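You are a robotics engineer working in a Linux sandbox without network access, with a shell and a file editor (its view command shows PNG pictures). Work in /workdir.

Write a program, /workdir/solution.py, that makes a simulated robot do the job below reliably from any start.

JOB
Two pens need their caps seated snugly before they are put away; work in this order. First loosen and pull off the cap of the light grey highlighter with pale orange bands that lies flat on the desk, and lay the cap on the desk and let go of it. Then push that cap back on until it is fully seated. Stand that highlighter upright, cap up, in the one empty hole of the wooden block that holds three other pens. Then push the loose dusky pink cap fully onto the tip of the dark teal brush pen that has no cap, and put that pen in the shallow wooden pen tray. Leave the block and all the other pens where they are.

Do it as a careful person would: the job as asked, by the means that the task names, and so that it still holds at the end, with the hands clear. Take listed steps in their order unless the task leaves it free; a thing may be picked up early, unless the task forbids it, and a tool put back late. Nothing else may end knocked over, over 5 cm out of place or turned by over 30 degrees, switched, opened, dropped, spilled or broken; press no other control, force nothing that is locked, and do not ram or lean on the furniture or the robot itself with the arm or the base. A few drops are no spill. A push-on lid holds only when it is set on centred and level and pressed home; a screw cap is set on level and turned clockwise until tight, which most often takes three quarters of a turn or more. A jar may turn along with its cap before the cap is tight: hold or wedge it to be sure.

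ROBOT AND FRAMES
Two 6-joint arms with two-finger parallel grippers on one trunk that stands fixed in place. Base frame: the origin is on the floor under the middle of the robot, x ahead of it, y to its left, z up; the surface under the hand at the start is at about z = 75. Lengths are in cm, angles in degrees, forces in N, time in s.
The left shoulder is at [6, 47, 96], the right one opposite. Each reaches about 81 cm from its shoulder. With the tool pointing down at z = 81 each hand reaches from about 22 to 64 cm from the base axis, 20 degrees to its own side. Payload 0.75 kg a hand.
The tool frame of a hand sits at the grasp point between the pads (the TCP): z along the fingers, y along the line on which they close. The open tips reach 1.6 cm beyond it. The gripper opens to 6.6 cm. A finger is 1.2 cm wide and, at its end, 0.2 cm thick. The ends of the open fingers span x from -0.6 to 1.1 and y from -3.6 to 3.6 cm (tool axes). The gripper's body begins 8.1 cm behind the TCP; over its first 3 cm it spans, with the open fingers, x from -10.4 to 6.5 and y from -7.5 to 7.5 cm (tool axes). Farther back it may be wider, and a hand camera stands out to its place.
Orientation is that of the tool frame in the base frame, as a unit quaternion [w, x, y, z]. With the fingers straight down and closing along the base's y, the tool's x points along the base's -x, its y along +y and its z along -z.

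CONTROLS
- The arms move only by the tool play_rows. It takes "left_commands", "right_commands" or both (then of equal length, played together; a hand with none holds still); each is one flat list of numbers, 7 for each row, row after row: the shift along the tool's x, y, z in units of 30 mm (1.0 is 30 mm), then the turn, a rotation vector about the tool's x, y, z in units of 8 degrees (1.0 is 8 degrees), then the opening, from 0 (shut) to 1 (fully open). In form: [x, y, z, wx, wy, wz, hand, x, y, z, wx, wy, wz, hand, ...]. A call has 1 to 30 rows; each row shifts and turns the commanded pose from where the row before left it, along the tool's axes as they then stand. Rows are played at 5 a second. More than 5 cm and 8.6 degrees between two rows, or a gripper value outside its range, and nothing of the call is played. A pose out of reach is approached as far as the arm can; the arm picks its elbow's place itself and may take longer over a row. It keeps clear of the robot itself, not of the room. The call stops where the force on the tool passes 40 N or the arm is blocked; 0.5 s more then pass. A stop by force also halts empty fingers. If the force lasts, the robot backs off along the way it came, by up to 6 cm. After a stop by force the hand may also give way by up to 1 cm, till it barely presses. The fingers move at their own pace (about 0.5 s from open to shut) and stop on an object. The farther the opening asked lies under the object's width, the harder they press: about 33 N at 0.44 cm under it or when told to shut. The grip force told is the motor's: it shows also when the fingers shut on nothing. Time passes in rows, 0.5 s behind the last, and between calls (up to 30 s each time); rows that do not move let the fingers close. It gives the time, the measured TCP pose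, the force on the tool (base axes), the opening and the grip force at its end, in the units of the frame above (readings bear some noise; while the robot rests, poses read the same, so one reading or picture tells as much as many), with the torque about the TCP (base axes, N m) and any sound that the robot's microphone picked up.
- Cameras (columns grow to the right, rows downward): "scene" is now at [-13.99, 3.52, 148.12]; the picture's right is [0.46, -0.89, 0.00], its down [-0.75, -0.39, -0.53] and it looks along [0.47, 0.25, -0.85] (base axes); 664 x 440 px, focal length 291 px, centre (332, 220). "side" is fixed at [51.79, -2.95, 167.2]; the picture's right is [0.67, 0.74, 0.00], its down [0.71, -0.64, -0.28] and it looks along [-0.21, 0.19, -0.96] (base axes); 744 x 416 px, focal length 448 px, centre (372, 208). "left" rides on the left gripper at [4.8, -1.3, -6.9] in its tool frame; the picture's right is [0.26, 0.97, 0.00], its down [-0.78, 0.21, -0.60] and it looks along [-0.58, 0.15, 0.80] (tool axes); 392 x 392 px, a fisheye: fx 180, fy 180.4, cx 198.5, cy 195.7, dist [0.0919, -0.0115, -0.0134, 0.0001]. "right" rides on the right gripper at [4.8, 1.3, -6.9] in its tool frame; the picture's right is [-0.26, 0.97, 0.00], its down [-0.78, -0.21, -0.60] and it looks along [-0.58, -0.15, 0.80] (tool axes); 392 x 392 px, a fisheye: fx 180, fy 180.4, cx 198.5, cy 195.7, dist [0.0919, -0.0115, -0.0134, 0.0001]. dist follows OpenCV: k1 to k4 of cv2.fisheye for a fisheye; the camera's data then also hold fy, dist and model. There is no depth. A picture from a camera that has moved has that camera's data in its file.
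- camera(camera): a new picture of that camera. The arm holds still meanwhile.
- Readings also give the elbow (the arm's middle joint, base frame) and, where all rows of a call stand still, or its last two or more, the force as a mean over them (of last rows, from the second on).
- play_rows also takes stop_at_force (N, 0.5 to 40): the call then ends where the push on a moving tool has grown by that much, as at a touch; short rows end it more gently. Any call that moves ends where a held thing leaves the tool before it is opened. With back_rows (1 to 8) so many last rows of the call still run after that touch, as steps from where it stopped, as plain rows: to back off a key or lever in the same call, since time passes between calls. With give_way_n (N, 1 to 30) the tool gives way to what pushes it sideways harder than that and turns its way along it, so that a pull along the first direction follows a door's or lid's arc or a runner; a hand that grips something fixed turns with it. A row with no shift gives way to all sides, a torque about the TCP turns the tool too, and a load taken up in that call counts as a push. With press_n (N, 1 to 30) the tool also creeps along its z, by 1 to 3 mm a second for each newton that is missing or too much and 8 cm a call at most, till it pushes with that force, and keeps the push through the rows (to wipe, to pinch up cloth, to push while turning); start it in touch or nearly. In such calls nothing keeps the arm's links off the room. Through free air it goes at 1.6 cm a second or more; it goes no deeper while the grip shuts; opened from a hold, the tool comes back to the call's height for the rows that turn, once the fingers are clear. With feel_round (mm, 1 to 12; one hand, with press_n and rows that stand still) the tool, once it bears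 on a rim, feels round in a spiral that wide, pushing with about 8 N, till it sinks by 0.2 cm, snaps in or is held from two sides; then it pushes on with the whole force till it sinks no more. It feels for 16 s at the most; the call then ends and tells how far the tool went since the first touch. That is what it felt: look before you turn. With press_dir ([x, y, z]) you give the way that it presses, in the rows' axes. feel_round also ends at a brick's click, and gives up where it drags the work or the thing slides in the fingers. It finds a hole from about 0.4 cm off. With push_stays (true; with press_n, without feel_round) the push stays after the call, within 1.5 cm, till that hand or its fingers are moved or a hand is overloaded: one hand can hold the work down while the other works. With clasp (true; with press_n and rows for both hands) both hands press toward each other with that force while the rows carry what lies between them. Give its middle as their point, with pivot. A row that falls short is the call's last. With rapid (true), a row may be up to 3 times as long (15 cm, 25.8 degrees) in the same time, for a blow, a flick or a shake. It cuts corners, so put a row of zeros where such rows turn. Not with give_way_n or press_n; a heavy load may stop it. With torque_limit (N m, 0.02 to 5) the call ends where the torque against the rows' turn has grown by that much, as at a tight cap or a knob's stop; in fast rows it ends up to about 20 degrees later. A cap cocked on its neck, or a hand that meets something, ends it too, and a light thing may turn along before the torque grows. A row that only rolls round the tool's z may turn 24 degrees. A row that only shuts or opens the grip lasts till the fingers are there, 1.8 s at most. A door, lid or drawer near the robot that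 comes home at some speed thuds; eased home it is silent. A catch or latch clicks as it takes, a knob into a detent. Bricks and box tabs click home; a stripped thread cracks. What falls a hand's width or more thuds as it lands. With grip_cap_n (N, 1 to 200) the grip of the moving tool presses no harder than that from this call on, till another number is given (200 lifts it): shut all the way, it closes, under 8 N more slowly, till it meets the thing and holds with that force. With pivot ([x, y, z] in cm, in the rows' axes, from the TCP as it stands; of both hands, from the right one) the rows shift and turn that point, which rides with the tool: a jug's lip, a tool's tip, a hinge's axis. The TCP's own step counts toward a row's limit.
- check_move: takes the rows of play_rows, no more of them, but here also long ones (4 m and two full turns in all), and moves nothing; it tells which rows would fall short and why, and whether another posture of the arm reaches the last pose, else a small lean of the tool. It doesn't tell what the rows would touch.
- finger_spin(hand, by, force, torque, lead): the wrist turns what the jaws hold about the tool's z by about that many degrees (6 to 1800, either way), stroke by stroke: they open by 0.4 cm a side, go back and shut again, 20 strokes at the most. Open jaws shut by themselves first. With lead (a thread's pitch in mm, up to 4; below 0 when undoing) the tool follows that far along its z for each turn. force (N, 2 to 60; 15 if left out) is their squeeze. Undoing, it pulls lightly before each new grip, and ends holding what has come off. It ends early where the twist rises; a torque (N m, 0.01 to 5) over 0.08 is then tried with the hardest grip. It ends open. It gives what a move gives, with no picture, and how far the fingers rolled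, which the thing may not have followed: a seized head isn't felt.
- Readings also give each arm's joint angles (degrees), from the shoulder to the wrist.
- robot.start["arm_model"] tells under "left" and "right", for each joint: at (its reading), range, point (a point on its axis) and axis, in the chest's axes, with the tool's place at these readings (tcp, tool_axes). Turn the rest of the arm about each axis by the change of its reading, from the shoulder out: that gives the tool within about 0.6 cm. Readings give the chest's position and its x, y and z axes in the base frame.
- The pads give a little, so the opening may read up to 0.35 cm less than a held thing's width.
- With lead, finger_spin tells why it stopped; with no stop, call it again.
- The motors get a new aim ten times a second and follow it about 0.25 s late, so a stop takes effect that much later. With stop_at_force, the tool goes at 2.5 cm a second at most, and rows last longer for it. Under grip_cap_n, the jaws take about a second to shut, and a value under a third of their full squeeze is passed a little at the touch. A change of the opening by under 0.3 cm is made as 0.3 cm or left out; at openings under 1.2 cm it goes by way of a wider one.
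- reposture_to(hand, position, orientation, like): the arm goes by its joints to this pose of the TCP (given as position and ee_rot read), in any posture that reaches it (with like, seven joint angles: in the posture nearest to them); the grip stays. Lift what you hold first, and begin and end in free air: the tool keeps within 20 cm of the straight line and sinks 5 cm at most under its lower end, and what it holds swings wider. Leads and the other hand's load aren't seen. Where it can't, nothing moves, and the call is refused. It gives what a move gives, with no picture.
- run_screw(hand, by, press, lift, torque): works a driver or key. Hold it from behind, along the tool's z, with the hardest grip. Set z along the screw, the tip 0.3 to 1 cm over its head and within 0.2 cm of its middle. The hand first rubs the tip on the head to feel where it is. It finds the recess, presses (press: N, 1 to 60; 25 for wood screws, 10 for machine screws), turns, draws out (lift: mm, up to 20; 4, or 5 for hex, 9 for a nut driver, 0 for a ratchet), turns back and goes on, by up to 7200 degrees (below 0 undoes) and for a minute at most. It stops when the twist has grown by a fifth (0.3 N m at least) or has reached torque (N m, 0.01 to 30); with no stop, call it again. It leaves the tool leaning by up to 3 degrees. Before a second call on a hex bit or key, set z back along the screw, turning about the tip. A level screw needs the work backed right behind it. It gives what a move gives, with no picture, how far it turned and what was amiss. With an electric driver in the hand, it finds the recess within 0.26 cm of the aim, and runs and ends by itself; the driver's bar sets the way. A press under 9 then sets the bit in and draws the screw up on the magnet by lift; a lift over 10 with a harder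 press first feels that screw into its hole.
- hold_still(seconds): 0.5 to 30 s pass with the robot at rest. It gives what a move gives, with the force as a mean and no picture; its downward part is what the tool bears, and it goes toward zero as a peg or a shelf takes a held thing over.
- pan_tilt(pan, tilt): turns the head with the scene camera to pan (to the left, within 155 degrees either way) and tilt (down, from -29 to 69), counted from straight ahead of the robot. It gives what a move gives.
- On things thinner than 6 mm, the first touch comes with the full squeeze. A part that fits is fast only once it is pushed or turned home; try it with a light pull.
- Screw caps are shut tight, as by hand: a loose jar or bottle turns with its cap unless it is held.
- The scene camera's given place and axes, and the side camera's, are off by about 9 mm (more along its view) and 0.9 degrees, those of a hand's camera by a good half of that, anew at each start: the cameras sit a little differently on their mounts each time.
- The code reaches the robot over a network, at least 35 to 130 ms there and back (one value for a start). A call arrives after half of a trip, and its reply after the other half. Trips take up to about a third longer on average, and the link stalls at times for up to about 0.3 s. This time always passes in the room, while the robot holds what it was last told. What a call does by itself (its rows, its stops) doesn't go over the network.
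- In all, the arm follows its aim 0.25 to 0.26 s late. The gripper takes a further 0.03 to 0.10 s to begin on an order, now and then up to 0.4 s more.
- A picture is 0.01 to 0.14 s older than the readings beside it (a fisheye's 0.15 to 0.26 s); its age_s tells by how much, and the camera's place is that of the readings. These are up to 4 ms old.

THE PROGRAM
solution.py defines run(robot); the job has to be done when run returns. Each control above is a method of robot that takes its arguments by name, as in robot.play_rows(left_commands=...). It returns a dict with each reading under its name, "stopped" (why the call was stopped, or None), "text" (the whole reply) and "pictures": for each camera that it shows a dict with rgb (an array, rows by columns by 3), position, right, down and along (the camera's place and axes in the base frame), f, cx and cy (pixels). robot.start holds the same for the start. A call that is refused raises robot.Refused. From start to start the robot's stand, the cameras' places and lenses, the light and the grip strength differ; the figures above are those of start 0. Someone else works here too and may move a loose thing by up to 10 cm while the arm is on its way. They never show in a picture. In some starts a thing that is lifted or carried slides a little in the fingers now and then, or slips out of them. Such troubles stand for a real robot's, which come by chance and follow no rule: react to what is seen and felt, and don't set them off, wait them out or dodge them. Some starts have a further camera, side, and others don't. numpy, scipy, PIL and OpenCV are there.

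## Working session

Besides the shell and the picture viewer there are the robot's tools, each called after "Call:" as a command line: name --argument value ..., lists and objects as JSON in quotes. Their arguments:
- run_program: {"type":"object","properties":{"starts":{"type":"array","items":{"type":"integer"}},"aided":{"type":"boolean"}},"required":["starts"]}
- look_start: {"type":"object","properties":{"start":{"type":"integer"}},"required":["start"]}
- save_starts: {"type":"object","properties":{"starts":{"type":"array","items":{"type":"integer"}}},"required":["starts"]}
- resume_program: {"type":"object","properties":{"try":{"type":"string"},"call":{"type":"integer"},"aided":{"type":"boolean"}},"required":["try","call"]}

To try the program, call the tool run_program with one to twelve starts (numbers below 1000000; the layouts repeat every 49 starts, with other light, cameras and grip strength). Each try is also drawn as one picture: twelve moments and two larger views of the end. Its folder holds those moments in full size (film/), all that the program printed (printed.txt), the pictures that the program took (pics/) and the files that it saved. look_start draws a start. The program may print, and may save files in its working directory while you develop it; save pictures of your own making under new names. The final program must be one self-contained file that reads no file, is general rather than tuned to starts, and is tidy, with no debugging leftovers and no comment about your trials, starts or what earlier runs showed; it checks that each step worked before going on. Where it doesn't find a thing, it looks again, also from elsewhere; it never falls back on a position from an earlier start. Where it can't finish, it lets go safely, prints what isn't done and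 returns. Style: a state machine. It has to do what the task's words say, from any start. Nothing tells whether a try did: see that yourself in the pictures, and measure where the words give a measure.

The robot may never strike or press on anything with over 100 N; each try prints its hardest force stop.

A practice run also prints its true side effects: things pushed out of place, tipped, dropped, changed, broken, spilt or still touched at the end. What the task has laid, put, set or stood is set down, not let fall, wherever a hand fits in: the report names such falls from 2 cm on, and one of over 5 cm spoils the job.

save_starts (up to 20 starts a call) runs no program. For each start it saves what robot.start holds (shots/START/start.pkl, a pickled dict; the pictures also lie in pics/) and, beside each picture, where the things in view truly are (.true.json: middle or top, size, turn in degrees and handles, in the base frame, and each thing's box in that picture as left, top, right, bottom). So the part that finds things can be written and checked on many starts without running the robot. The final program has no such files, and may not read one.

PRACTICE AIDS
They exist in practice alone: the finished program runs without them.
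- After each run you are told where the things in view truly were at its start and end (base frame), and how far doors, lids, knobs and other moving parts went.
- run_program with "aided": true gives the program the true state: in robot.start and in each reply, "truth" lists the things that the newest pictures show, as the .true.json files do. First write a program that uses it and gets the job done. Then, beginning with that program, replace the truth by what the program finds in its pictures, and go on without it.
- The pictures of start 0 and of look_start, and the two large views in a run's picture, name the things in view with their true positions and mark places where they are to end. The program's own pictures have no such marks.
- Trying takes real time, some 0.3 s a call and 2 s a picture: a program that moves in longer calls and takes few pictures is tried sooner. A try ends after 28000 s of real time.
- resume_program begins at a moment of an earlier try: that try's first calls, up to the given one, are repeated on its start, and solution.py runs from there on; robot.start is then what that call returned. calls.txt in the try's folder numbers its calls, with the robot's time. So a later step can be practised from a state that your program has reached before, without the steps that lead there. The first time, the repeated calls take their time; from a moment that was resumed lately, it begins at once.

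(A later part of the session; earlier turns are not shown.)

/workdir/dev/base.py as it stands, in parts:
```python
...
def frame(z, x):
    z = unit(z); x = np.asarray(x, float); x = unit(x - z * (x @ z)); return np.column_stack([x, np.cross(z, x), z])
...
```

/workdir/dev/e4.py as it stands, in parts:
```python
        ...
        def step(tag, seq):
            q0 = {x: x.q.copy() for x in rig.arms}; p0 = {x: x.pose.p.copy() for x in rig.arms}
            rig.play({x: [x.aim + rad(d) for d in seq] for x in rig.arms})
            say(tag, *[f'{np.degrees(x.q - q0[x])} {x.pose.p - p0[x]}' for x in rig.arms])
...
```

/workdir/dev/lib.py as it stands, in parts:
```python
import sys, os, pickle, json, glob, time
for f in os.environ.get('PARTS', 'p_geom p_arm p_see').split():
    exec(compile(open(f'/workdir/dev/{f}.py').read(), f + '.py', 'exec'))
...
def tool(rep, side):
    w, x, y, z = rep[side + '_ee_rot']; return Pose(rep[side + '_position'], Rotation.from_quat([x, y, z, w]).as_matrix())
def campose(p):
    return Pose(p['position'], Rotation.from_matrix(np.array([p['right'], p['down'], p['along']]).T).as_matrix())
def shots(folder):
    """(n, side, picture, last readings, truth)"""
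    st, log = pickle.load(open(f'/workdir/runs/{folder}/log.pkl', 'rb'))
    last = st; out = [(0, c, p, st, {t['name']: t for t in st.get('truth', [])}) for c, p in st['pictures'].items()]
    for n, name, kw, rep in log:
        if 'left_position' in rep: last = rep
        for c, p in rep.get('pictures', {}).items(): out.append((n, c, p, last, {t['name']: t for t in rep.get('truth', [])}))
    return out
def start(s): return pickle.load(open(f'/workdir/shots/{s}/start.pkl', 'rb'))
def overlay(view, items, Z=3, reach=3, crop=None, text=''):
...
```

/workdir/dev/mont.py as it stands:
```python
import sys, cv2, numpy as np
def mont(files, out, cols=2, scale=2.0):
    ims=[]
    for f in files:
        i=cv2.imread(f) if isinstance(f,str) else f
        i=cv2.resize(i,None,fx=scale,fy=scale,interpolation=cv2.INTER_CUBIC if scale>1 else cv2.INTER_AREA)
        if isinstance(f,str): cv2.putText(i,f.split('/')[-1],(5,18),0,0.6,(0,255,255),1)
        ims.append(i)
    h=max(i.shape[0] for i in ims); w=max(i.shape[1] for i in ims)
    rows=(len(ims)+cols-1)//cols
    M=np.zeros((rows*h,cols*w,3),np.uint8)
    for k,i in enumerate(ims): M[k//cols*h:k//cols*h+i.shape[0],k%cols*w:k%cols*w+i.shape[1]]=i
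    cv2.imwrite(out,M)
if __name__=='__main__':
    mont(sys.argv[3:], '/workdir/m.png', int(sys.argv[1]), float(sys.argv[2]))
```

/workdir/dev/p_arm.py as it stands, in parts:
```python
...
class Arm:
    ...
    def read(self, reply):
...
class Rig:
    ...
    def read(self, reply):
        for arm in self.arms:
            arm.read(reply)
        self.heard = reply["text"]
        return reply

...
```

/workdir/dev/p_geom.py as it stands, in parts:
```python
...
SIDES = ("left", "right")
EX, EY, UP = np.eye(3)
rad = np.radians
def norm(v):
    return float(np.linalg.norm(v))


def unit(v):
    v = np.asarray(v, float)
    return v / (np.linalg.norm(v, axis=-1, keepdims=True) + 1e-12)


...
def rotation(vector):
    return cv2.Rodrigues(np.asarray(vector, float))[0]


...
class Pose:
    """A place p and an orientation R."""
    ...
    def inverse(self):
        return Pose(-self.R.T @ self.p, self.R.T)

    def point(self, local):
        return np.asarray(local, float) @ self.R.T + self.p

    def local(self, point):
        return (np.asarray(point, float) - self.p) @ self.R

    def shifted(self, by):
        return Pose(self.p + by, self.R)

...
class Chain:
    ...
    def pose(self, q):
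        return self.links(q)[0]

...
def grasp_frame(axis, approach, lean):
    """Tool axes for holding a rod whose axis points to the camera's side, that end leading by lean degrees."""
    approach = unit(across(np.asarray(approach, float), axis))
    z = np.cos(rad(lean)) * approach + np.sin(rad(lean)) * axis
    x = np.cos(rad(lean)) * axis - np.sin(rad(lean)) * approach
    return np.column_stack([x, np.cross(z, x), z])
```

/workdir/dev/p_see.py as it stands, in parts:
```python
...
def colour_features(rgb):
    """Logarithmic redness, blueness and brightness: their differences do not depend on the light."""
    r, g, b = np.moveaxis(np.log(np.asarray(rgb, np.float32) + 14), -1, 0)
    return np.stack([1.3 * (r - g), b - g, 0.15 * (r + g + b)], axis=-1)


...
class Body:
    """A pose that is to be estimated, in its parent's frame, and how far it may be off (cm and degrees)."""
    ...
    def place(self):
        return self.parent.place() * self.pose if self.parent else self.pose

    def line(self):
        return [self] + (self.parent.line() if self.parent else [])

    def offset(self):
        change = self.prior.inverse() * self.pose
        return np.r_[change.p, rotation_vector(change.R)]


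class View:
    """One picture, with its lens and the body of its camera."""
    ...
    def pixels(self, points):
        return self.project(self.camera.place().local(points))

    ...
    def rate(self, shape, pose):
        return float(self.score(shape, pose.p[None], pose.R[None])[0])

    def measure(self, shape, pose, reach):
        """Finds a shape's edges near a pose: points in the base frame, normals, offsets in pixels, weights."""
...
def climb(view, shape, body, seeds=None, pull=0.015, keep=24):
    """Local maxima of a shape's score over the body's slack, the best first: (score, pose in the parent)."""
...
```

```bash
cd /workdir/dev; cat > fing.py <<'E'
from lib import *
DESK=(200,160,90); FINGER=(38,36,34)
def fingers(width, G):
    A0,A,B,D,E=G
    ed=[]
    for sg in (1,-1):
        P=[np.array([v[0], sg*(v[1]+width/2), v[2]]) for v in G]
        for a,b in ((P[4],P[0]),(P[1],P[2]),(P[2],P[3])):
            u=unit(b-a); a,b=a+.12*u,b-.12*u
            ed.append((a,b,FINGER,DESK,.12) if sg<0 else (b,a,FINGER,DESK,.12))
    return ed
class O(Outline):
    def __init__(s, edges):
        rows=[]
        for k,(a,b,i,o,d) in enumerate(edges):
            n=(8,3,12)[k%3]
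            rows+=[(a+(b-a)*(j+.5)/n, unit(b-a), i,o,d) for j in range(n)]
        s.points,s.tangents,i,o,s.depth=(np.array(p,np.float32) for p in zip(*rows))
        s.contrast=colour_features(i)-colour_features(o); s.weight=np.ones(len(rows),np.float32)
def data():
    out=[]
    for s in range(30):
        st=start(s)
        for c in SIDES: out.append(((s,c),st['pictures'][c],tool(st,c),st[c+'_gripper_width']))
    for s in (0,1):
        x=pickle.load(open(f'/workdir/runs/004_start{s}/log.pkl','rb')); last=None
        for e in x:
            rep=e[-1]
            if 'left_position' in rep: last=rep
            for c,p in rep.get('pictures',{}).items():
                if c in SIDES and last and last[c+'_gripper_width']>1: out.append(((s,c),p,tool(last,c),last[c+'_gripper_width']))
    return out
if __name__=='__main__':
    D=data(); print(len(D))
    # initial geometry from picked points
    d=[x for x in D if x[0]==(0,'left')]; print([x[3] for x in d])
    picks={1:[(233,247),(231,272),(140,488),(110,280),(408,287),(398,303),(430,510),(500,358)],
           3:[(903-627,256),(904-627,275),(828-627,500),(790-627,292),(994-627,277),(986-627,295),(1003-627,508),(1090-627,355)]}
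    m=d[0][2].inverse()*campose(d[0][1])
    v=View(d[0][1],Body(m,[0]*6))
    def res(x):
        G=[(x[0],0,1.6),(x[1],0,1.6),(x[2],0,x[3]),tuple(x[4:7])]; v.camera.pose=m.shifted(x[7:10]); r=[]
        for k,pk in picks.items():
            w=d[k][3]; P=np.array([[g[0],sg*(g[1]+w/2),g[2]] for sg in (-1,1) for g in G])
            r.append((v.pixels(P)-np.array(pk)/1.6)*np.array([1,1,1,.2]*2)[:,None])
        return np.r_[np.ravel(r),x[7:10]*.3,(x[0]+x[1])*3]
    s=least_squares(res,[.4,-.4,-1,-4,1,2,-2,0,0,0]); print(s.x, s.fun)
E
python3 fing.py
```

```text
60
[6.6]Traceback (most recent call last):
  File "/workdir/dev/fing.py", line 47, in <module>
    s=least_squares(res,[.4,-.4,-1,-4,1,2,-2,0,0,0]); print(s.x, s.fun)
    return func(*args, **kwargs)
    vector_fun = VectorFunction(
        fun_wrapped,
    ...<6 lines>...
        workers=workers
    )
    self._update_fun()
    ~~~~~~~~~~~~~~~~^^
    self.f = self.fun_wrapped(xp_copy(self.x))
             ~~~~~~~~~~~~~~~~^^^^^^^^^^^^^^^^^
    return np.atleast_1d(self.fun(x))
                         ~~~~~~~~^^^
    return self.f(x, *self.args, **self.kwargs)
           ~~~~~~^^^^^^^^^^^^^^^^^^^^^^^^^^^^^^
  File "/workdir/dev/fing.py", line 44, in res
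    w=d[k][3]; P=np.array([[g[0],sg*(g[1]+w/2),g[2]] for sg in (-1,1) for g in G])
      ~^^^
IndexError: list index out of range
```

```bash
cd /workdir/dev; cat e2.py | head -40; python3 - <<'E'
import pickle
x=pickle.load(open('/workdir/runs/004_start0/log.pkl','rb'))
for e in x[:20]: print(type(e), [type(a) if not isinstance(a,str) else a for a in e] if not isinstance(e,dict) else list(e)[:6])
E
head -22 /workdir/runs/004_start0/calls.txt
```

```text
def tilt(az, a):
    d = np.array([np.cos(np.radians(az)), np.sin(np.radians(az)), 0])
    return rv(np.cross([0,0,-1], d) * np.radians(a)) @ DOWN
def run(robot):
    b = Bot(robot); K = {h: Kin(robot.start, h) for h in ('left', 'right')}
    try:
        b.go('a', right=(np.array([36., -16, 88]), tilt(45, 20)), left=(np.array([40., 23, 90]), tilt(-45, 0)))
        for g in (1, .75, .5, .25, 0):
            b.go('g', right=b.cmd['right'] + (g,), left=b.cmd['left'] + (g,), n=5)
            b.cam('left'); b.cam('right')
        b.go('g', right=b.cmd['right'] + (1,), left=b.cmd['left'] + (1,), n=5)
        q0 = {h: K[h].ik(*b.cmd[h], np.radians(np.array(b.last[h + '_joint angles'])[K[h].keep]) if 'time' in b.last else K[h].q0)[0] for h in K}
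        def at(d, tag, n=2):
            b.go(tag, n=n, **{h: K[h].fk(q0[h] + np.radians(d) * np.array([1, 1, -1, 1, 1, 1])) for h in K})
        for d in list(np.arange(0, 2.6, .5)) + list(np.arange(2, -2.6, -.5)) + list(np.arange(-2, 2.6, .5)):
            at(d, 'tri')
        for k in range(4):
            b.note('hold', robot.hold_still(seconds=5))
        for d in (-2.5, 0, 2.5, 0, -2.5, 0):
            at(d, 'step', 4)
            b.note('hold', robot.hold_still(seconds=1))
            b.note('hold', robot.hold_still(seconds=3))
    finally:
        b.save()
<class 'tuple'> ['a', <class 'dict'>, <class 'dict'>]
<class 'tuple'> ['g', <class 'dict'>, <class 'dict'>]
<class 'tuple'> ['cam:left', <class 'dict'>, <class 'dict'>]
<class 'tuple'> ['cam:right', <class 'dict'>, <class 'dict'>]
<class 'tuple'> ['g', <class 'dict'>, <class 'dict'>]
<class 'tuple'> ['cam:left', <class 'dict'>, <class 'dict'>]
<class 'tuple'> ['cam:right', <class 'dict'>, <class 'dict'>]
<class 'tuple'> ['g', <class 'dict'>, <class 'dict'>]
<class 'tuple'> ['cam:left', <class 'dict'>, <class 'dict'>]
<class 'tuple'> ['cam:right', <class 'dict'>, <class 'dict'>]
<class 'tuple'> ['g', <class 'dict'>, <class 'dict'>]
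<class 'tuple'> ['cam:left', <class 'dict'>, <class 'dict'>]
<class 'tuple'> ['cam:right', <class 'dict'>, <class 'dict'>]
<class 'tuple'> ['g', <class 'dict'>, <class 'dict'>]
<class 'tuple'> ['cam:left', <class 'dict'>, <class 'dict'>]
<class 'tuple'> ['cam:right', <class 'dict'>, <class 'dict'>]
<class 'tuple'> ['g', <class 'dict'>, <class 'dict'>]
<class 'tuple'> ['tri', <class 'dict'>, <class 'dict'>]
<class 'tuple'> ['tri', <class 'dict'>, <class 'dict'>]
<class 'tuple'> ['tri', <class 'dict'>, <class 'dict'>]
1 2.2 s play_rows
2 3.8 s play_rows
3 3.9 s camera
4 4.0 s camera
5 5.9 s play_rows
6 6.0 s camera
7 6.1 s camera
8 7.9 s play_rows
9 8.1 s camera
10 8.2 s camera
11 10.0 s play_rows
12 10.1 s camera
13 10.2 s camera
14 12.1 s play_rows
15 12.2 s camera
16 12.3 s camera
17 14.4 s play_rows
18 15.4 s play_rows
19 16.4 s play_rows
20 17.4 s play_rows
21 18.6 s play_rows
22 19.7 s play_rows
```

```bash
cd /workdir/dev; cat /workdir/runs/004_start0/pics/003_left.json; cat >> lib.py <<'E'
def filepic(path):
    p = json.load(open(path + '.json')); p['rgb'] = np.ascontiguousarray(cv2.imread(path + '.png')[..., ::-1]); return p
E
python3 - <<'E'
import re
s=open('fing.py').read()
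a=s.index("    for s in (0,1):"); b=s.index("    return out")
s=s[:a]+'''    for s in (0,1):
        x=pickle.load(open(f'/workdir/runs/004_start{s}/log.pkl','rb'))
        reps=[e[1] if 'left_position' in e[1] else e[2] for e in x if e[0]=='g']
        for c,ns in (('left',(3,7,10,13)),('right',(4,8,11,14))):
            for n,rep in zip(ns,reps): out.append(((s,c),filepic(f'/workdir/runs/004_start{s}/pics/{n:03d}_{c}'),tool(rep,c),rep[c+'_gripper_width']))
'''+s[b:]
open('fing.py','w').write(s)
E
python3 fing.py
```

```text
{"position": [35.24, 21.62, 97.68], "right": [-0.2549, 0.9669, -0.006], "down": [0.7723, 0.2073, 0.6005], "along": [0.5819, 0.1485, -0.7996], "f": 180.0, "cx": 198.5, "cy": 195.7, "fy": 180.4, "dist": [0.0919, -0.0115, -0.0134, 0.0001], "model": "fisheye", "age_s": 0.216}76
[6.6, 6.6, 5.0, 3.28, 1.6]
[ 0.42 -0.42 -1.42 -5.62  0.69  2.27 -2.01  0.07 -0.05 -0.38] [-4.04 -1.32 -4.14 -3.79  0.88 -3.48 -0.64 -0.17 -1.83 -0.01 -1.11  1.04  3.03  1.51  0.02  0.33 -1.46 -0.57 -4.67  0.4  11.9   0.39  0.18 -0.02 -1.92 -0.34 -1.69  0.15 -2.22  4.08 -0.57 -0.31  0.02
 -0.01 -0.12 -0.  ]
```

```bash
cd /workdir/dev; cat > fing2.py <<'E'
from fing import *
D=data()
G=np.array([(.42,.15,1.6),(.42,0,1.6),(-.42,0,1.6),(-1.25,0,-4.5),(.69,2.27,-2.0)])
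ims=[]
for k in (0,1,2,3,36,37,60,62,63,72,74,75):
    key,p,T,w=D[k]; m=T.inverse()*campose(p)
    cam=Body(m,[0]*6); v=View(p,cam); sh=O(fingers(w,G))
    b=Body(Pose([0,0,0],np.eye(3)),[.5,.5,.5,.5,.5,.5])
    t=time.time(); r=climb(v,sh,b); b.pose=r[0][1]; t1=time.time(); fit([(v,sh,b)])
    print(key,w,round(r[0][0],2),round(v.rate(sh,b.pose),2),b.offset()[:3],np.degrees(b.offset()[3:]),round(t1-t,2),round(time.time()-t1,2))
    ims.append(overlay(v,[(sh,b.pose)],Z=2,crop=(300,220),text=str(key)))
mont(ims,'/workdir/m.png',3,1.0)
E
python3 fing2.py
```

```text
(0, 'left') 6.6 0.29 0.3 [-0.08  0.21  0.64] [ 0.   -0.03  0.02] 0.06 0.01
(0, 'right') 6.6 0.25 0.28 [ 0.96  0.16 -0.04] [ 0.15 -0.01 -0.08] 0.06 0.01
(1, 'left') 6.61 0.33 0.32 [ 0.46 -0.02  0.18] [-0.04 -0.02  0.02] 0.06 0.01
(1, 'right') 6.61 0.44 0.41 [-0.1   0.41  0.64] [ 0.09  0.01 -0.06] 0.06 0.01
(18, 'left') 6.6 0.31 0.27 [ 0.16  0.07 -0.63] [-0.05 -0.07 -0.09] 0.06 0.01
(18, 'right') 6.6 0.27 0.29 [-0.85  0.04  0.77] [-0.11 -0.   -0.02] 0.06 0.01
(0, 'left') 6.6 0.33 0.34 [-0.13  0.21  0.68] [-0.06 -0.04  0.  ] 0.06 0.01
(0, 'left') 3.28 0.41 0.35 [ 0.11  0.01 -0.06] [ 0.08 -0.08 -0.03] 0.06 0.01
(0, 'left') 1.6 0.43 0.4 [0.13 0.15 0.06] [ 0.08  0.   -0.04] 0.06 0.01
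(1, 'right') 6.61 0.24 0.23 [-0.04  0.38  0.51] [ 0.03 -0.01 -0.07] 0.06 0.01
(1, 'right') 3.31 0.3 0.31 [0.1  0.44 0.03] [ 0.07 -0.03 -0.06] 0.06 0.01
(1, 'right') 1.59 0.29 0.29 [0.11 0.35 0.09] [-0.06 -0.05  0.02] 0.06 0.01
```

View /workdir/m.png

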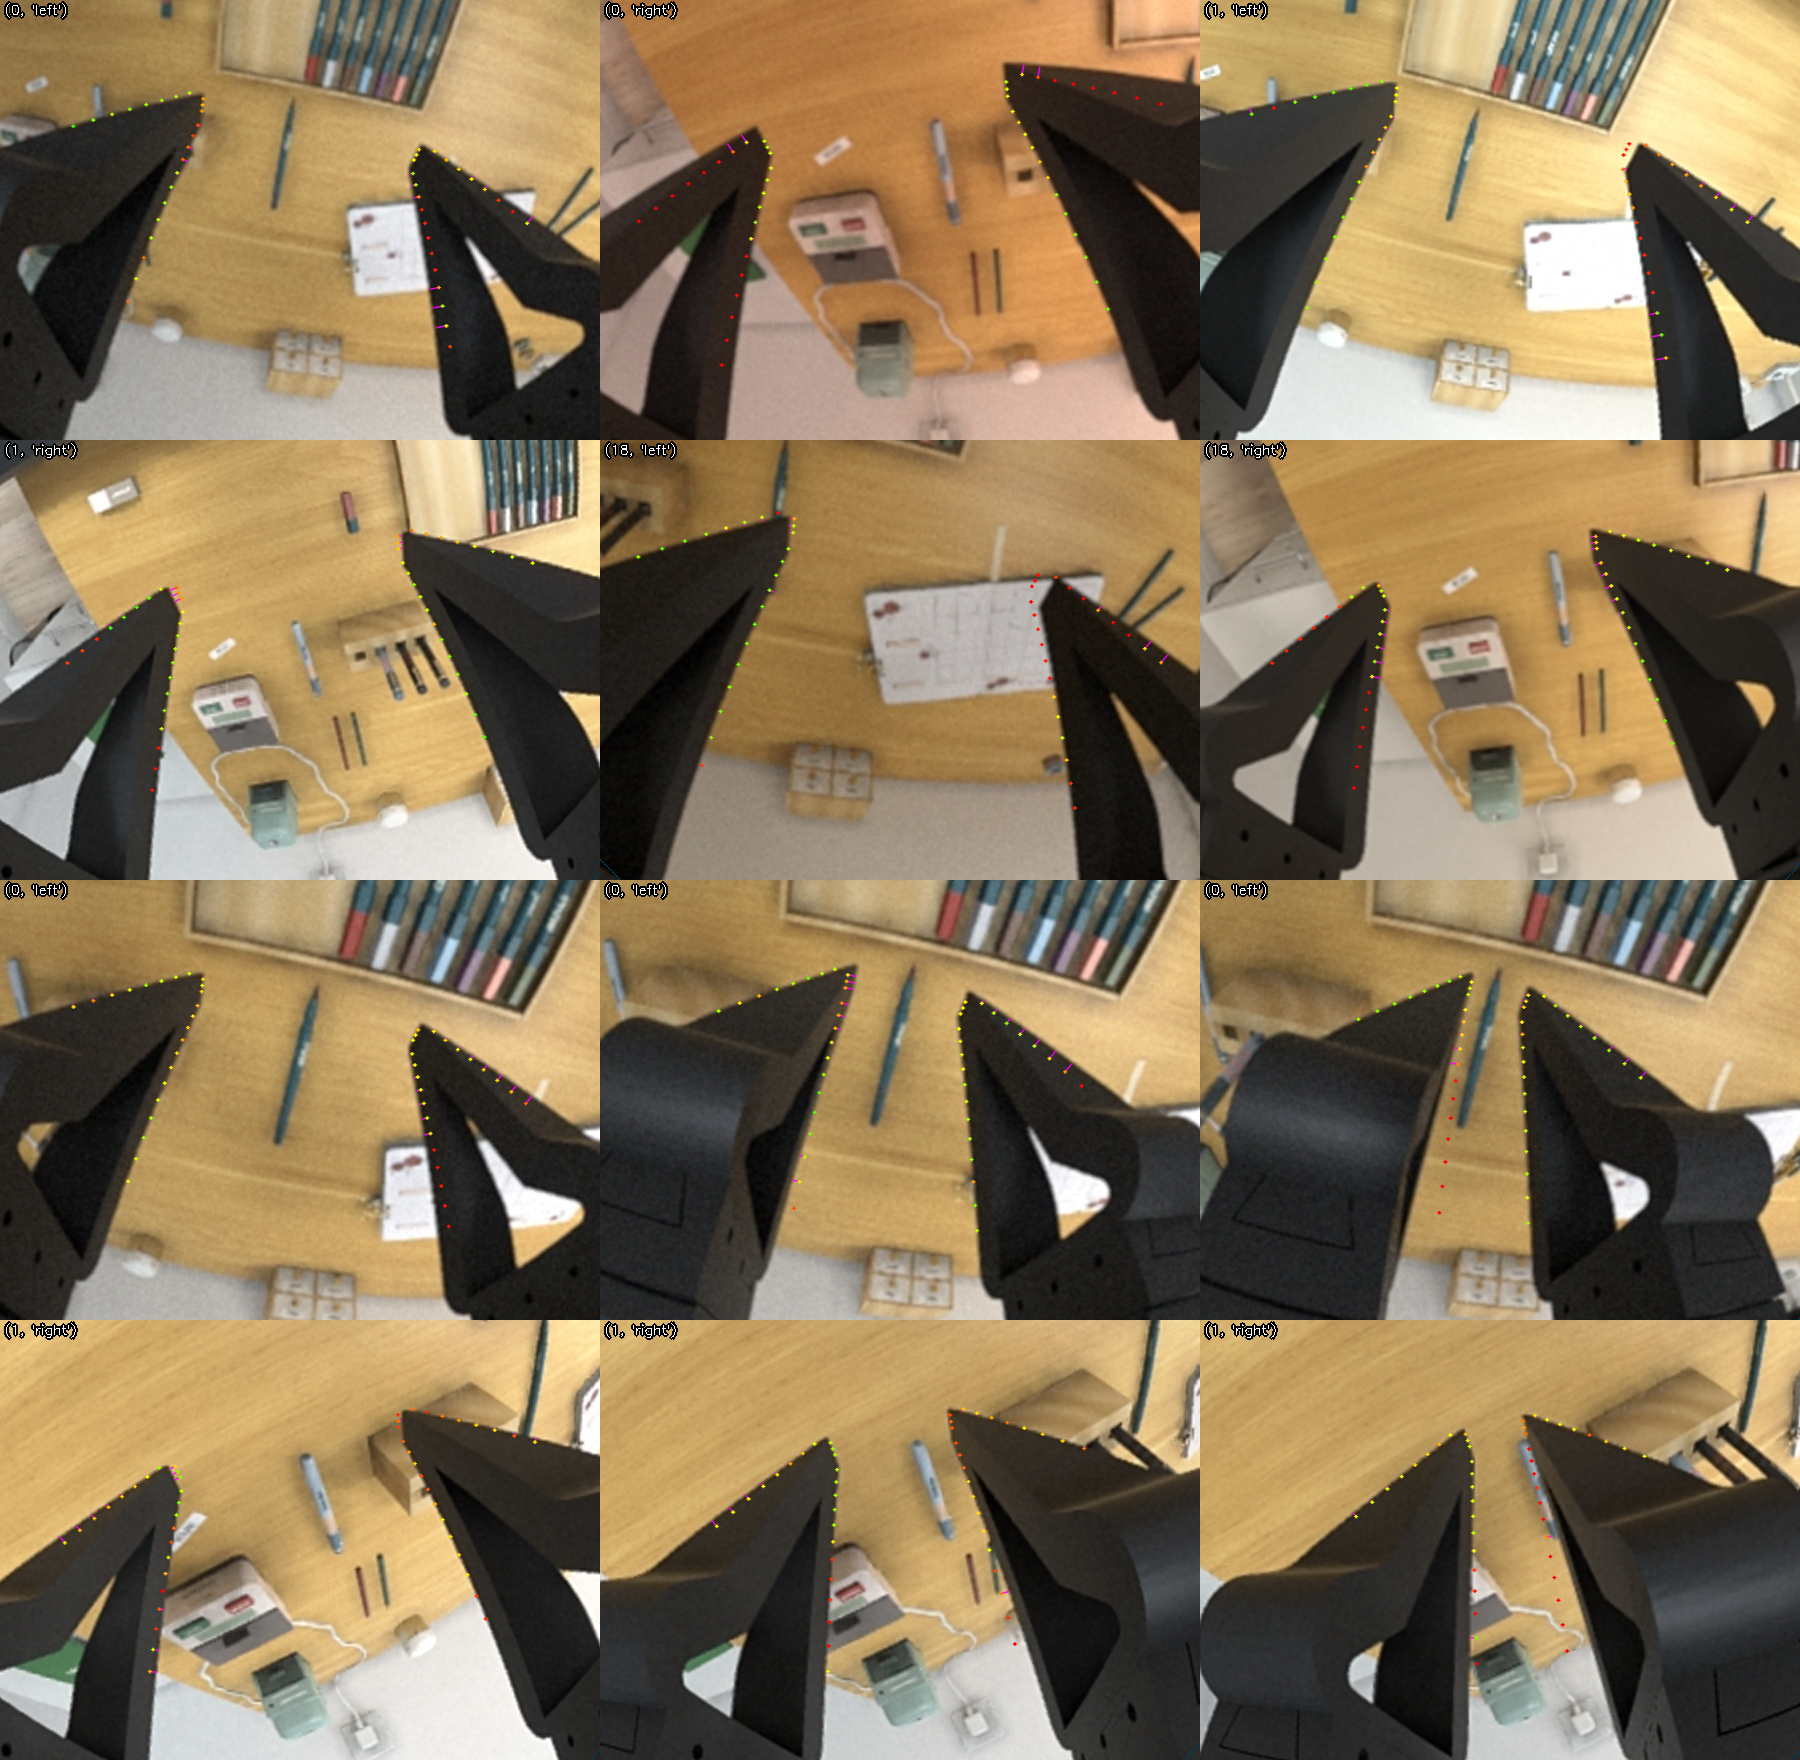

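```bash
cd /workdir/dev; cat > fing3.py <<'E'
from fing import *
from scipy.sparse import lil_matrix
class S(O):
    def likeness(s, step): return np.clip(-step[...,2]/.35-.25,0,1)
D=data()
def geo(x): return np.array([(x[0],x[1],1.6),(x[0],x[2],1.6),(x[3],x[2],1.6),(x[4],x[5],-3.5),(x[6],x[7],-1.5)])
x=np.array([.42,.15,0,-.42,-1.1,.35,.75,2.0])
keys=sorted({d[0] for d in D}); cams={k:np.zeros(7) for k in keys}
views=[]
NOM={c:None for c in SIDES}
for c in SIDES:
    ms=[d[2].inverse()*campose(d[1]) for d in D if d[0][1]==c]
    NOM[c]=Pose(np.mean([m.p for m in ms],0),Rotation.from_matrix([m.R for m in ms]).mean().as_matrix()); print(c,NOM[c].p,NOM[c].R)
I=Pose([0,0,0],np.eye(3))
def setcam(v,k,c):
    v.camera.pose=Pose(NOM[k[1]].p+c[:3],rotation(rad(c[3:6]))@NOM[k[1]].R); v.focal=np.array([180,180.4])*(1+c[6]/100)
for key,p,T,w in D:
    v=View(p,Body(NOM[key[1]],[0]*6)); views.append(v)
for it in range(5):
    obs=[]
    for (key,p,T,w),v in zip(D,views):
        sh=S(fingers(w,geo(x)))
        if it<2 and w>6:
            setcam(v,key,np.zeros(7)); b=Body(I,[.5,.5,.5,0,0,0]); b.pose=climb(v,sh,b)[0][1]; fit([(v,sh,b)]); cams[key]=np.r_[-b.pose.p,0,0,0,0]
        setcam(v,key,cams[key])
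        pts,n,f,g=v.measure(sh,I,(8,6,4,3,2)[it])
        if w<3.5:
            near=23 if key[1]=='left' else 0   # finger on the camera's side shows another inner edge
            g[near+8:near+23]=0
        obs.append((v.pixels(pts)+n*f[:,None],n,np.sqrt(g)))
    def res(z):
        r=[]; sh={}
        for (key,p,T,w),v,(px,n,g) in zip(D,views,obs):
            k=keys.index(key); setcam(v,key,z[8+7*k:15+7*k])
            if w not in sh:
                sh[w]=np.array([a+(b-a)*(j+.5)/(8,3,12)[e%3] for e,(a,b,*_) in enumerate(fingers(w,geo(z))) for j in range((8,3,12)[e%3])])
            r.append(((v.pixels(sh[w])-px)*n).sum(1)*g)
        return np.r_[np.concatenate(r),(z[8:].reshape(-1,7)/[1,1,1,2,2,2,4]).ravel()]
    z0=np.r_[x,np.concatenate([cams[k] for k in keys])]
    sp=lil_matrix((46*len(D)+7*len(keys),len(z0)))
    for i,d in enumerate(D):
        k=keys.index(d[0]); sp[46*i:46*i+46,:8]=1; sp[46*i:46*i+46,8+7*k:15+7*k]=1
    for j in range(7*len(keys)): sp[46*len(D)+j,8+j]=1
    s=least_squares(res,z0,jac_sparsity=sp,loss='soft_l1',f_scale=.7,max_nfev=25,x_scale='jac')
    x=s.x[:8]; cams={k:s.x[8+7*i:15+7*i] for i,k in enumerate(keys)}
    C=s.x[8:].reshape(-1,7); r=s.fun[:46*len(D)]
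    print(it,x,'rms',r.std().round(2),np.median(np.abs(r)).round(2),'mean',C.mean(0),'sd',C.std(0))
print(np.round(geo(x),3).tolist())
for k in keys[:6]+keys[36:38]: print(k,cams[k])
print(r.reshape(-1,46).mean(0))
pickle.dump((x,cams,NOM),open('fing.pkl','wb'))
ims=[]
for k in (0,1,2,3,36,37,60,62,63,72,74,75):
    key,p,T,w=D[k]; v=views[k]; setcam(v,key,cams[key])
    ims.append(overlay(v,[(S(fingers(w,geo(x))),I)],Z=2,crop=(300,220),text=str(key)))
mont(ims,'/workdir/m.png',3,1.0)
E
time python3 fing3.py
```

```text
left [ 4.78 -1.26 -6.97] [[ 0.26 -0.78 -0.58]
 [ 0.97  0.21  0.15]
 [-0.   -0.6   0.8 ]]
right [ 4.78  1.27 -6.93] [[-0.26 -0.78 -0.58]
 [ 0.97 -0.21 -0.15]
 [ 0.   -0.6   0.8 ]]
0 [ 0.82  0.26 -0.02 -0.05 -1.62  0.47  1.36  1.83] rms 1.41 0.18 mean [-0.07  0.14  0.15  0.38  0.06  0.21 -1.  ] sd [0.61 0.4  0.65 0.94 0.47 0.68 5.69]
1 [ 0.83  0.25  0.   -0.11 -1.94  0.51  1.47  1.56] rms 0.57 0.09 mean [ 0.01  0.04  0.02 -0.04 -0.    0.   -0.  ] sd [0.41 0.29 0.43 0.29 0.25 0.36 0.73]
2 [ 0.83  0.26 -0.   -0.12 -1.98  0.51  1.47  1.57] rms 0.38 0.08 mean [ 0.01  0.04  0.02 -0.04 -0.    0.   -0.02] sd [0.41 0.29 0.42 0.3  0.25 0.34 0.73]
3 [ 0.83  0.26 -0.   -0.13 -1.98  0.51  1.46  1.57] rms 0.32 0.08 mean [ 0.01  0.04  0.02 -0.04 -0.    0.   -0.03] sd [0.41 0.29 0.42 0.3  0.25 0.34 0.72]
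4 [ 0.83  0.26 -0.   -0.13 -1.98  0.51  1.46  1.56] rms 0.27 0.08 mean [ 0.01  0.04  0.02 -0.04 -0.    0.   -0.03] sd [0.41 0.29 0.42 0.3  0.25 0.34 0.72]
[[0.827, 0.258, 1.6], [0.827, -0.0, 1.6], [-0.127, -0.0, 1.6], [-1.978, 0.511, -3.5], [1.464, 1.564, -1.5]]
(0, 'left') [ 0.59 -0.27 -0.57 -0.62 -0.02  0.29 -1.17]
(0, 'right') [-0.66  0.05  0.08  0.54 -0.55  0.42 -0.16]
(1, 'left') [-0.03 -0.02  0.15  0.34 -0.12 -0.01  0.85]
(1, 'right') [ 0.4  -0.41 -0.11  0.2  -0.1  -0.03 -0.29]
(2, 'left') [-0.58  0.53  0.18  0.02 -0.3   0.2   0.6 ]
(2, 'right') [-0.32 -0.5   0.2   0.18 -0.02  0.15  0.59]
(18, 'left') [ 0.04 -0.2   1.29 -0.15  0.45  0.29  0.51]
(18, 'right') [ 1.03 -0.   -0.59 -0.38  0.06  0.56 -1.64]
[ 0.05  0.02 -0.02 -0.06 -0.02  0.01  0.    0.02 -0.03 -0.    0.04  0.02  0.02 -0.03 -0.02 -0.15 -0.14 -0.11 -0.1  -0.06  0.    0.01 -0.01 -0.01 -0.01  0.01 -0.02 -0.03 -0.03 -0.   -0.01  0.02 -0.01
 -0.02 -0.04 -0.   -0.02  0.   -0.04 -0.02 -0.05 -0.11 -0.02 -0.03  0.02  0.01]
real	0m19.029s
user	0m18.929s
sys	0m0.279s
```

View /workdir/m.png

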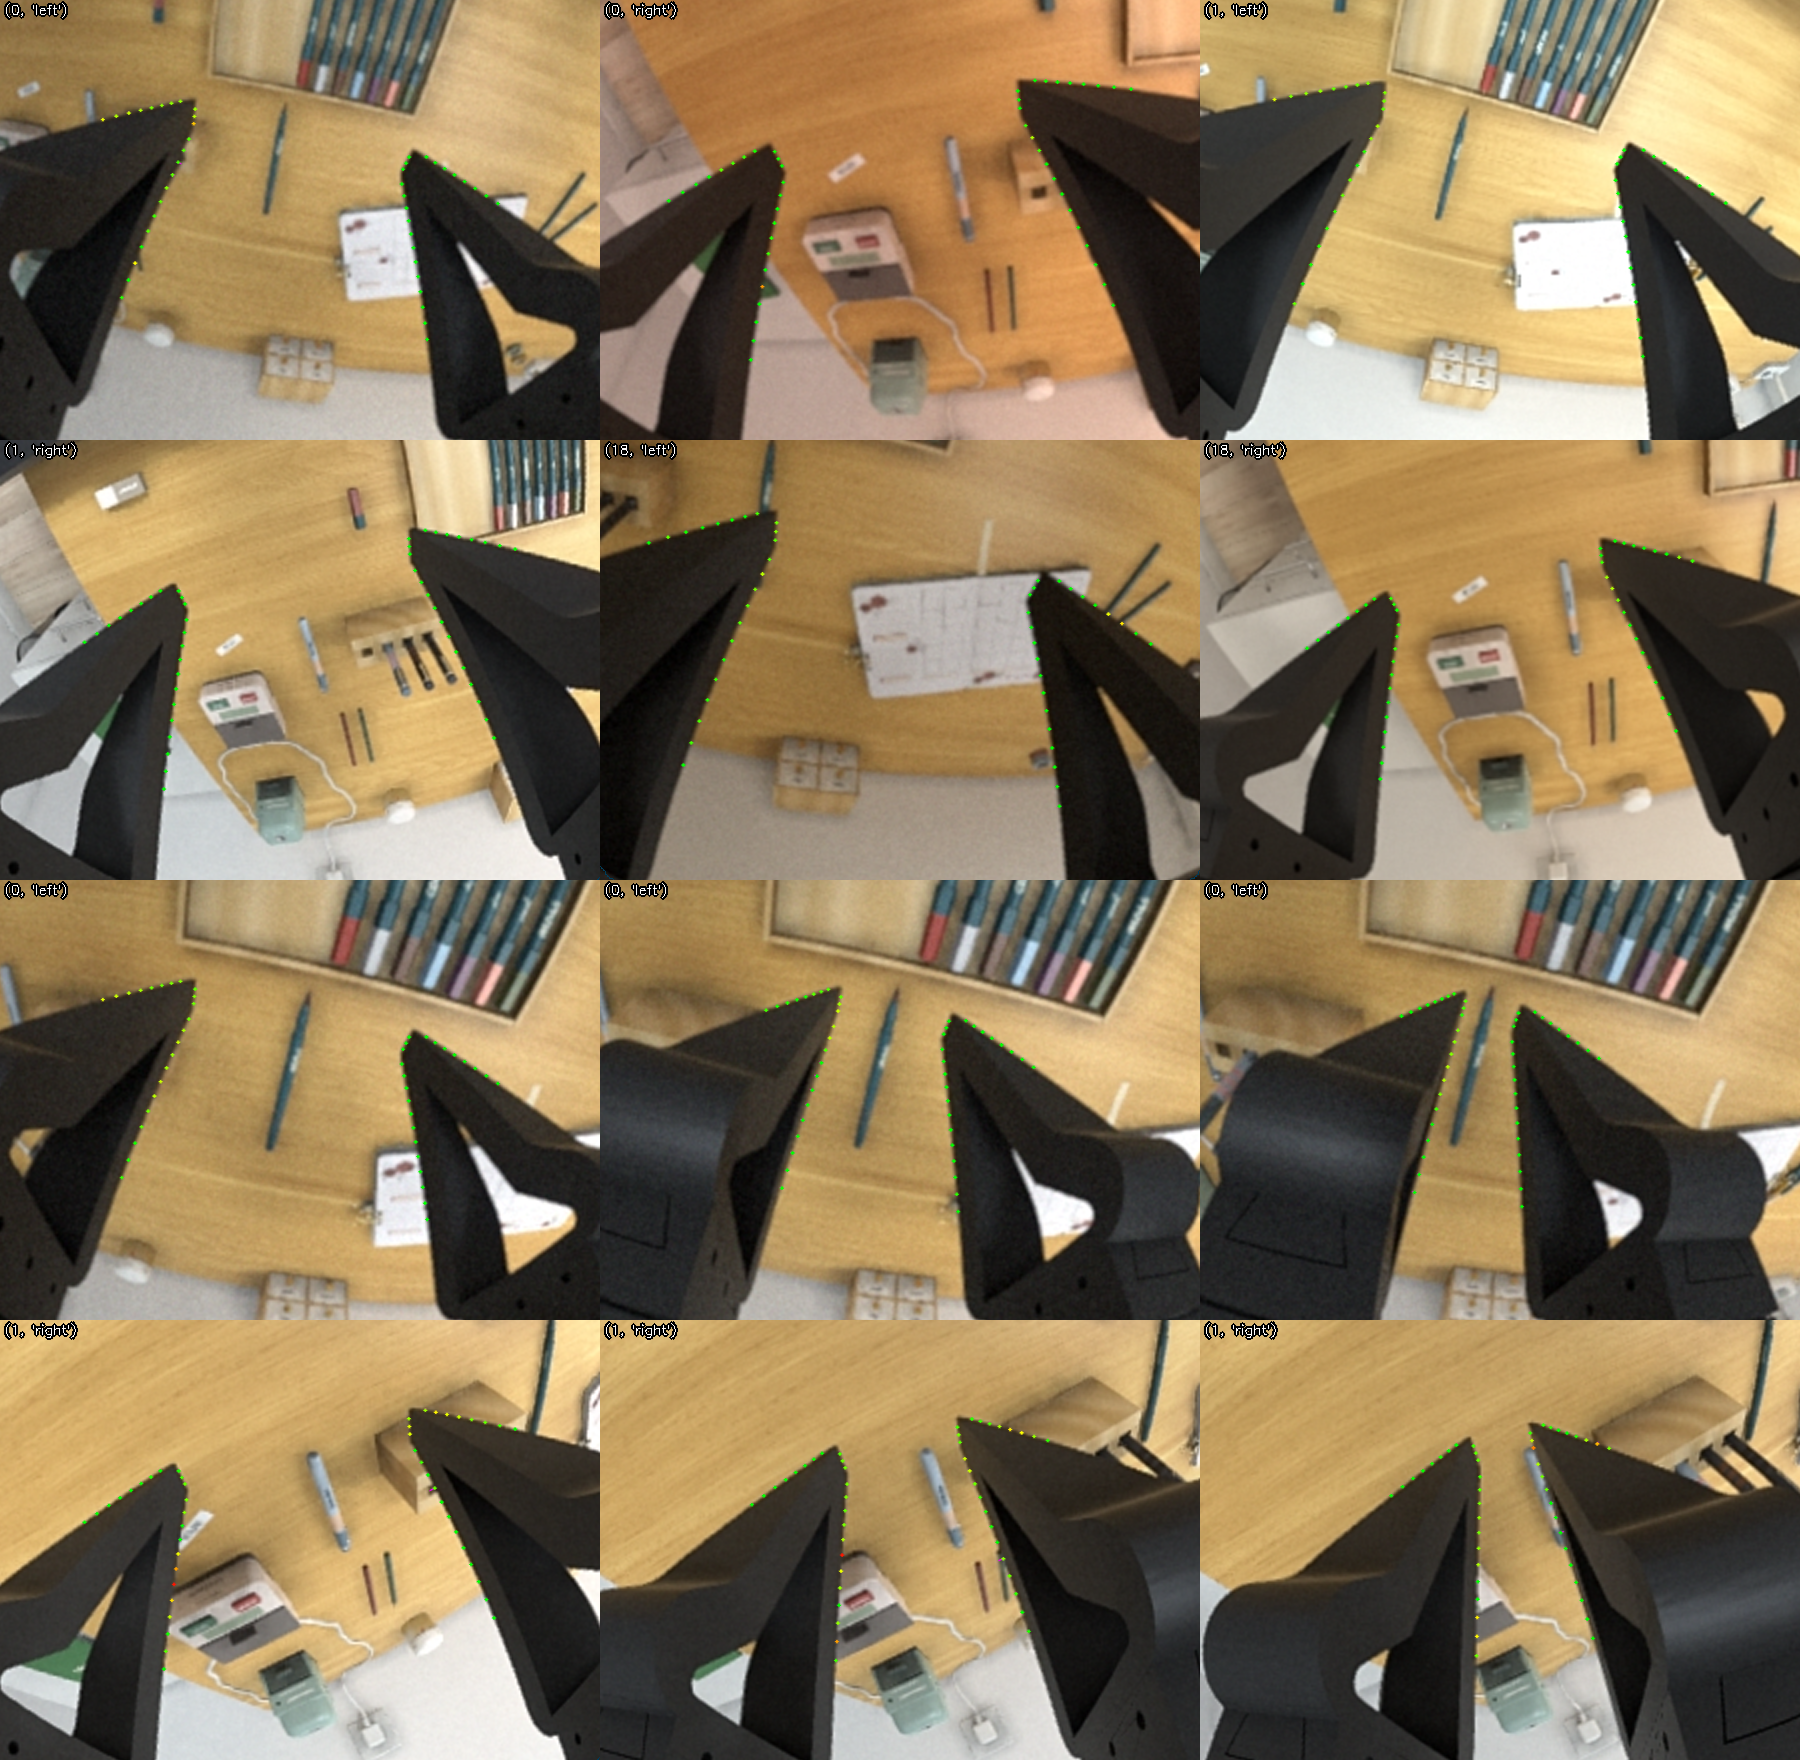

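```bash
cd /workdir/dev; cat > p_shape.py <<'E'


WOOD, GREY, ORANGE, SLATE = (190, 150, 85), (125, 138, 150), (222, 150, 95), (70, 86, 96)
TEAL, PINK, NIB = (32, 62, 66), (112, 66, 64), (85, 55, 48)


class Fingers(Outline):
    """The silhouette of both fingertips in the tool's frame."""

    CORNERS = np.array([(1.46, 1.56, -1.5), (0.83, 0.26, 1.6), (0.83, 0, 1.6), (-0.13, 0, 1.6), (-1.98, 0.51, -3.5)])

    def __init__(self, width):
        edges = []
        for sign in (1, -1):
            corners = (self.CORNERS + [0, width / 2, 0]) * [1, sign, 1]
            for first in (0, 2, 3):
                edges.append((*corners[first:first + 2][::-sign], (0, 0, 0), WOOD, 0.12))
        super().__init__(edges, 0.3)

    def likeness(self, step):
        return np.clip(-step[..., 2] / 0.35 - 0.25, 0, 1)


class Rod:
    """A round thing along x, made of pieces (from x, to x, radius there, radius here, colour).

    A pen has its origin at its shoulder and a cap at its mouth, so that both have one pose when the cap is seated.
    """

    def __init__(self, name, pieces):
        self.name, self.pieces = name, pieces
        self.back, self.front = pieces[0][0], pieces[-1][1]
        self.middle, self.radius = (self.back + self.front) / 2, max(piece[2] for piece in pieces)
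        rows = []  # x, radius, angle from the eye, slope or None for a ring, facing, colours, depth, weight
        for k, (start, end, first, last, colour) in enumerate(pieces):
            count = max(round((end - start) / (0.35 if end > -4 else 0.6)), 1)
            for share in (np.arange(count) + 0.5) / count:
                radius = first + share * (last - first)
                rows += [(start + share * (end - start), radius, side * 90, (last - first) / (end - start), 0,
                          colour, WOOD, min(0.6 * radius, 0.25), 1.0) for side in (1, -1)]
            beyond = pieces[k + 1][4] if k + 1 < len(pieces) else WOOD
            depth = min(0.25, 0.45 * min(piece[1] - piece[0] for piece in pieces[k:k + 2]))
            for turn in (-25, 25):
                rows.append((end, last, turn, 0, 2 if beyond is WOOD else 1, colour, beyond, depth, 2.0))
        rows += [(self.back, pieces[0][2], turn, 0, -2, pieces[0][4], WOOD, 0.25, 2.0) for turn in (-25, 25)]
        rows = [row for row in rows if norm(colour_features(row[5]) - colour_features(row[6])) > 0.35]
        self.x, self.r, turn, self.slope, self.facing, inner, outer, self.depth, self.weight = (
            np.array(part, np.float32) for part in zip(*rows))
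        self.turn, self.contrast = rad(turn), colour_features(inner) - colour_features(outer)

    def likeness(self, step):
        return likeness(step, self.contrast)

    def edges(self, eyes):
        ring = self.facing != 0
        far = np.hypot(eyes[:, 1], eyes[:, 2])[:, None]
        end_on = (np.abs(self.facing) == 2) & ((eyes[:, :1] - self.x) * self.facing > 0)
        turn = np.where(ring, self.turn + np.pi * end_on, self.turn * (1 - np.minimum(self.r / far, 0.5) / 1.57))
        turn = (turn + np.arctan2(eyes[:, 2], eyes[:, 1])[:, None]).astype(np.float32)
        cos, sin, zero = np.cos(turn), np.sin(turn), np.zeros_like(turn)
        around = np.stack([zero, -sin, cos], -1) * (np.sign(self.facing) * (1 - 2 * end_on))[..., None]
        lengthwise = np.stack([zero + 1, self.slope * cos, self.slope * sin], -1) * -np.sign(self.turn)[:, None]
        return (np.stack([self.x + zero, self.r * cos, self.r * sin], -1),
                np.where(ring[:, None], around, lengthwise).astype(np.float32) * -1)


MARKER_BARREL = [(-10.0, -9.2, 0.48, 0.55, GREY), (-9.2, -3.2, 0.55, 0.55, GREY), (-3.2, -2.4, 0.55, 0.55, ORANGE),
                 (-2.4, -2.1, 0.55, 0.55, GREY), (-2.1, -1.35, 0.55, 0.55, ORANGE), (-1.35, -1.0, 0.55, 0.55, GREY),
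                 (-1.0, -0.25, 0.55, 0.55, ORANGE), (-0.25, 0.0, 0.55, 0.55, GREY)]
MARKER_TIP = [(0.0, 0.9, 0.43, 0.43, GREY), (0.9, 1.85, 0.43, 0.28, GREY), (1.85, 2.4, 0.18, 0.15, ORANGE)]
MARKER_CAP = [(0.0, 3.6, 0.55, 0.55, SLATE)]
BRUSH_BARREL = [(-14.05, -8.0, 0.35, 0.5, TEAL), (-8.0, 0.0, 0.5, 0.5, TEAL)]
BRUSH_TIP = [(0.0, 1.2, 0.42, 0.42, TEAL), (1.2, 2.65, 0.42, 0.22, TEAL), (2.65, 3.85, 0.2, 0.05, NIB)]
BRUSH_CAP = [(0.0, 1.5, 0.64, 0.64, TEAL), (1.5, 4.8, 0.64, 0.64, PINK)]
E
cat >> lib.py <<'E'
I0 = Pose([0, 0, 0], np.eye(3))
_cal = {}
def mount(s, side):
    if (s, side) not in _cal:
        st = start(s) if isinstance(s, int) else pickle.load(open(f'/workdir/runs/{s}/log.pkl', 'rb'))[0]
        p = st['pictures'][side]; m = tool(st, side).inverse() * campose(p)
        v = View(p, Body(m, [0] * 6)); b = Body(I0, [.5, .5, .5, .3, .3, .3]); sh = Fingers(st[side + '_gripper_width'])
        b.pose = climb(v, sh, b)[0][1]; fit([(v, sh, b)]); _cal[s, side] = b.pose.inverse() * m
    return _cal[s, side]
def rectify(view, pose, x0, x1, S=60, half=1.0):
    e = pose.local(view.camera.place().p); t = unit(np.cross(EX, e))
    xs = np.arange(x0, x1, 1 / S); ys = np.arange(-half, half, 1 / S)
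    P = pose.point(xs[None, :, None] * EX + ys[:, None, None] * t)
    im = cv2.remap(np.ascontiguousarray(view.rgb[..., ::-1]), view.pixels(P).astype(np.float32), None, cv2.INTER_CUBIC)
    return im
def drawprof(im, rod, x0, S=60, half=1.0):
    im = im.copy()
    for a, b, r0, r1, c in rod.pieces:
        for sg in (1, -1): cv2.line(im, (int((a - x0) * S), int((half + sg * r0) * S)), (int((b - x0) * S), int((half + sg * r1) * S)), (0, 255, 0), 1)
        cv2.line(im, (int((a - x0) * S), int((half + r0) * S)), (int((a - x0) * S), int((half + r0) * S) + 8), (0, 255, 0), 1)
    for k in range(int(np.ceil(x0)), int(x0 + im.shape[1] / S) + 1):
        cv2.line(im, (int((k - x0) * S), 0), (int((k - x0) * S), 8), (0, 0, 0), 1); cv2.putText(im, str(k), (int((k - x0) * S) + 2, 14), 0, .4, (0, 0, 0), 1)
    return im
E
sed -i "s/'p_geom p_arm p_see'/'p_geom p_arm p_see p_shape'/" lib.py
cat > t1.py <<'E'
from lib import *
MB=Rod('m',MARKER_BARREL+MARKER_TIP); MC=Rod('c',MARKER_CAP); MW=Rod('w',MARKER_BARREL+MARKER_CAP)
S={(n,c):(p,last) for n,c,p,last,tr in shots('007_start2')}
print(sorted(S))
ims=[];rect=[]
for (n,c),rod in (((15,'right'),MW),((28,'right'),MW),((49,'right'),MB),((44,'right'),MB)):
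    k=min((k for k in S if k[1]==c and k[0]>0),key=lambda k:abs(k[0]-n)); p,last=S[k]
    v=View(p,Body(mount(2,c),[0]*6))
    R=grasp_frame(EX,-UP,28).T@np.eye(3)
    b=Body(Pose([.35,0,1.05],R)*Pose([5,0,0],np.eye(3)),[1,.5,.7,0,5,5])
    r=climb(v,rod,b); b.pose=r[0][1]; fit([(v,rod,b)]); print(k,r[0][0],v.rate(rod,b.pose),b.offset()[:3],np.degrees(b.offset()[3:]))
    ims.append(overlay(v,[(rod,b.pose)],Z=3,crop=(150,330)))
    im=rectify(v,b.pose,-10.5,4.5,100); rect+= [drawprof(im,rod,-10.5,100)]
mont(ims,'/workdir/m.png',4,1.0); cv2.imwrite('/workdir/m2.png',np.vstack(rect))
E
python3 t1.py
```

```text
[(0, 'left'), (0, 'right'), (0, 'scene'), (0, 'side'), (12, 'right'), (14, 'right'), (22, 'left'), (23, 'right'), (24, 'side'), (27, 'left'), (28, 'right'), (31, 'left'), (32, 'right'), (34, 'left'), (35, 'right'), (37, 'left'), (39, 'left'), (41, 'left'), (43, 'left'), (44, 'right'), (48, 'left'), (49, 'right'), (52, 'left'), (55, 'left'), (58, 'left'), (61, 'left'), (64, 'left'), (67, 'left'), (70, 'left'), (71, 'right')]
(14, 'right') 0.07978492280027513 0.06525187939405441 [-0.44  0.05 -0.12] [-0.   -0.02  2.38]
(28, 'right') 0.10758074631697398 0.12416864931583405 [-0.22 -1.13  0.01] [ 0.    0.45 -0.24]
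(49, 'right') 0.1316727469399938 0.14938659965991974 [-0.67  0.67  0.76] [ 0.    3.4  -2.35]
(44, 'right') 0.12435271402491782 0.15841355919837952 [-0.81  0.73  0.49] [ 0.    2.72 -2.27]
```

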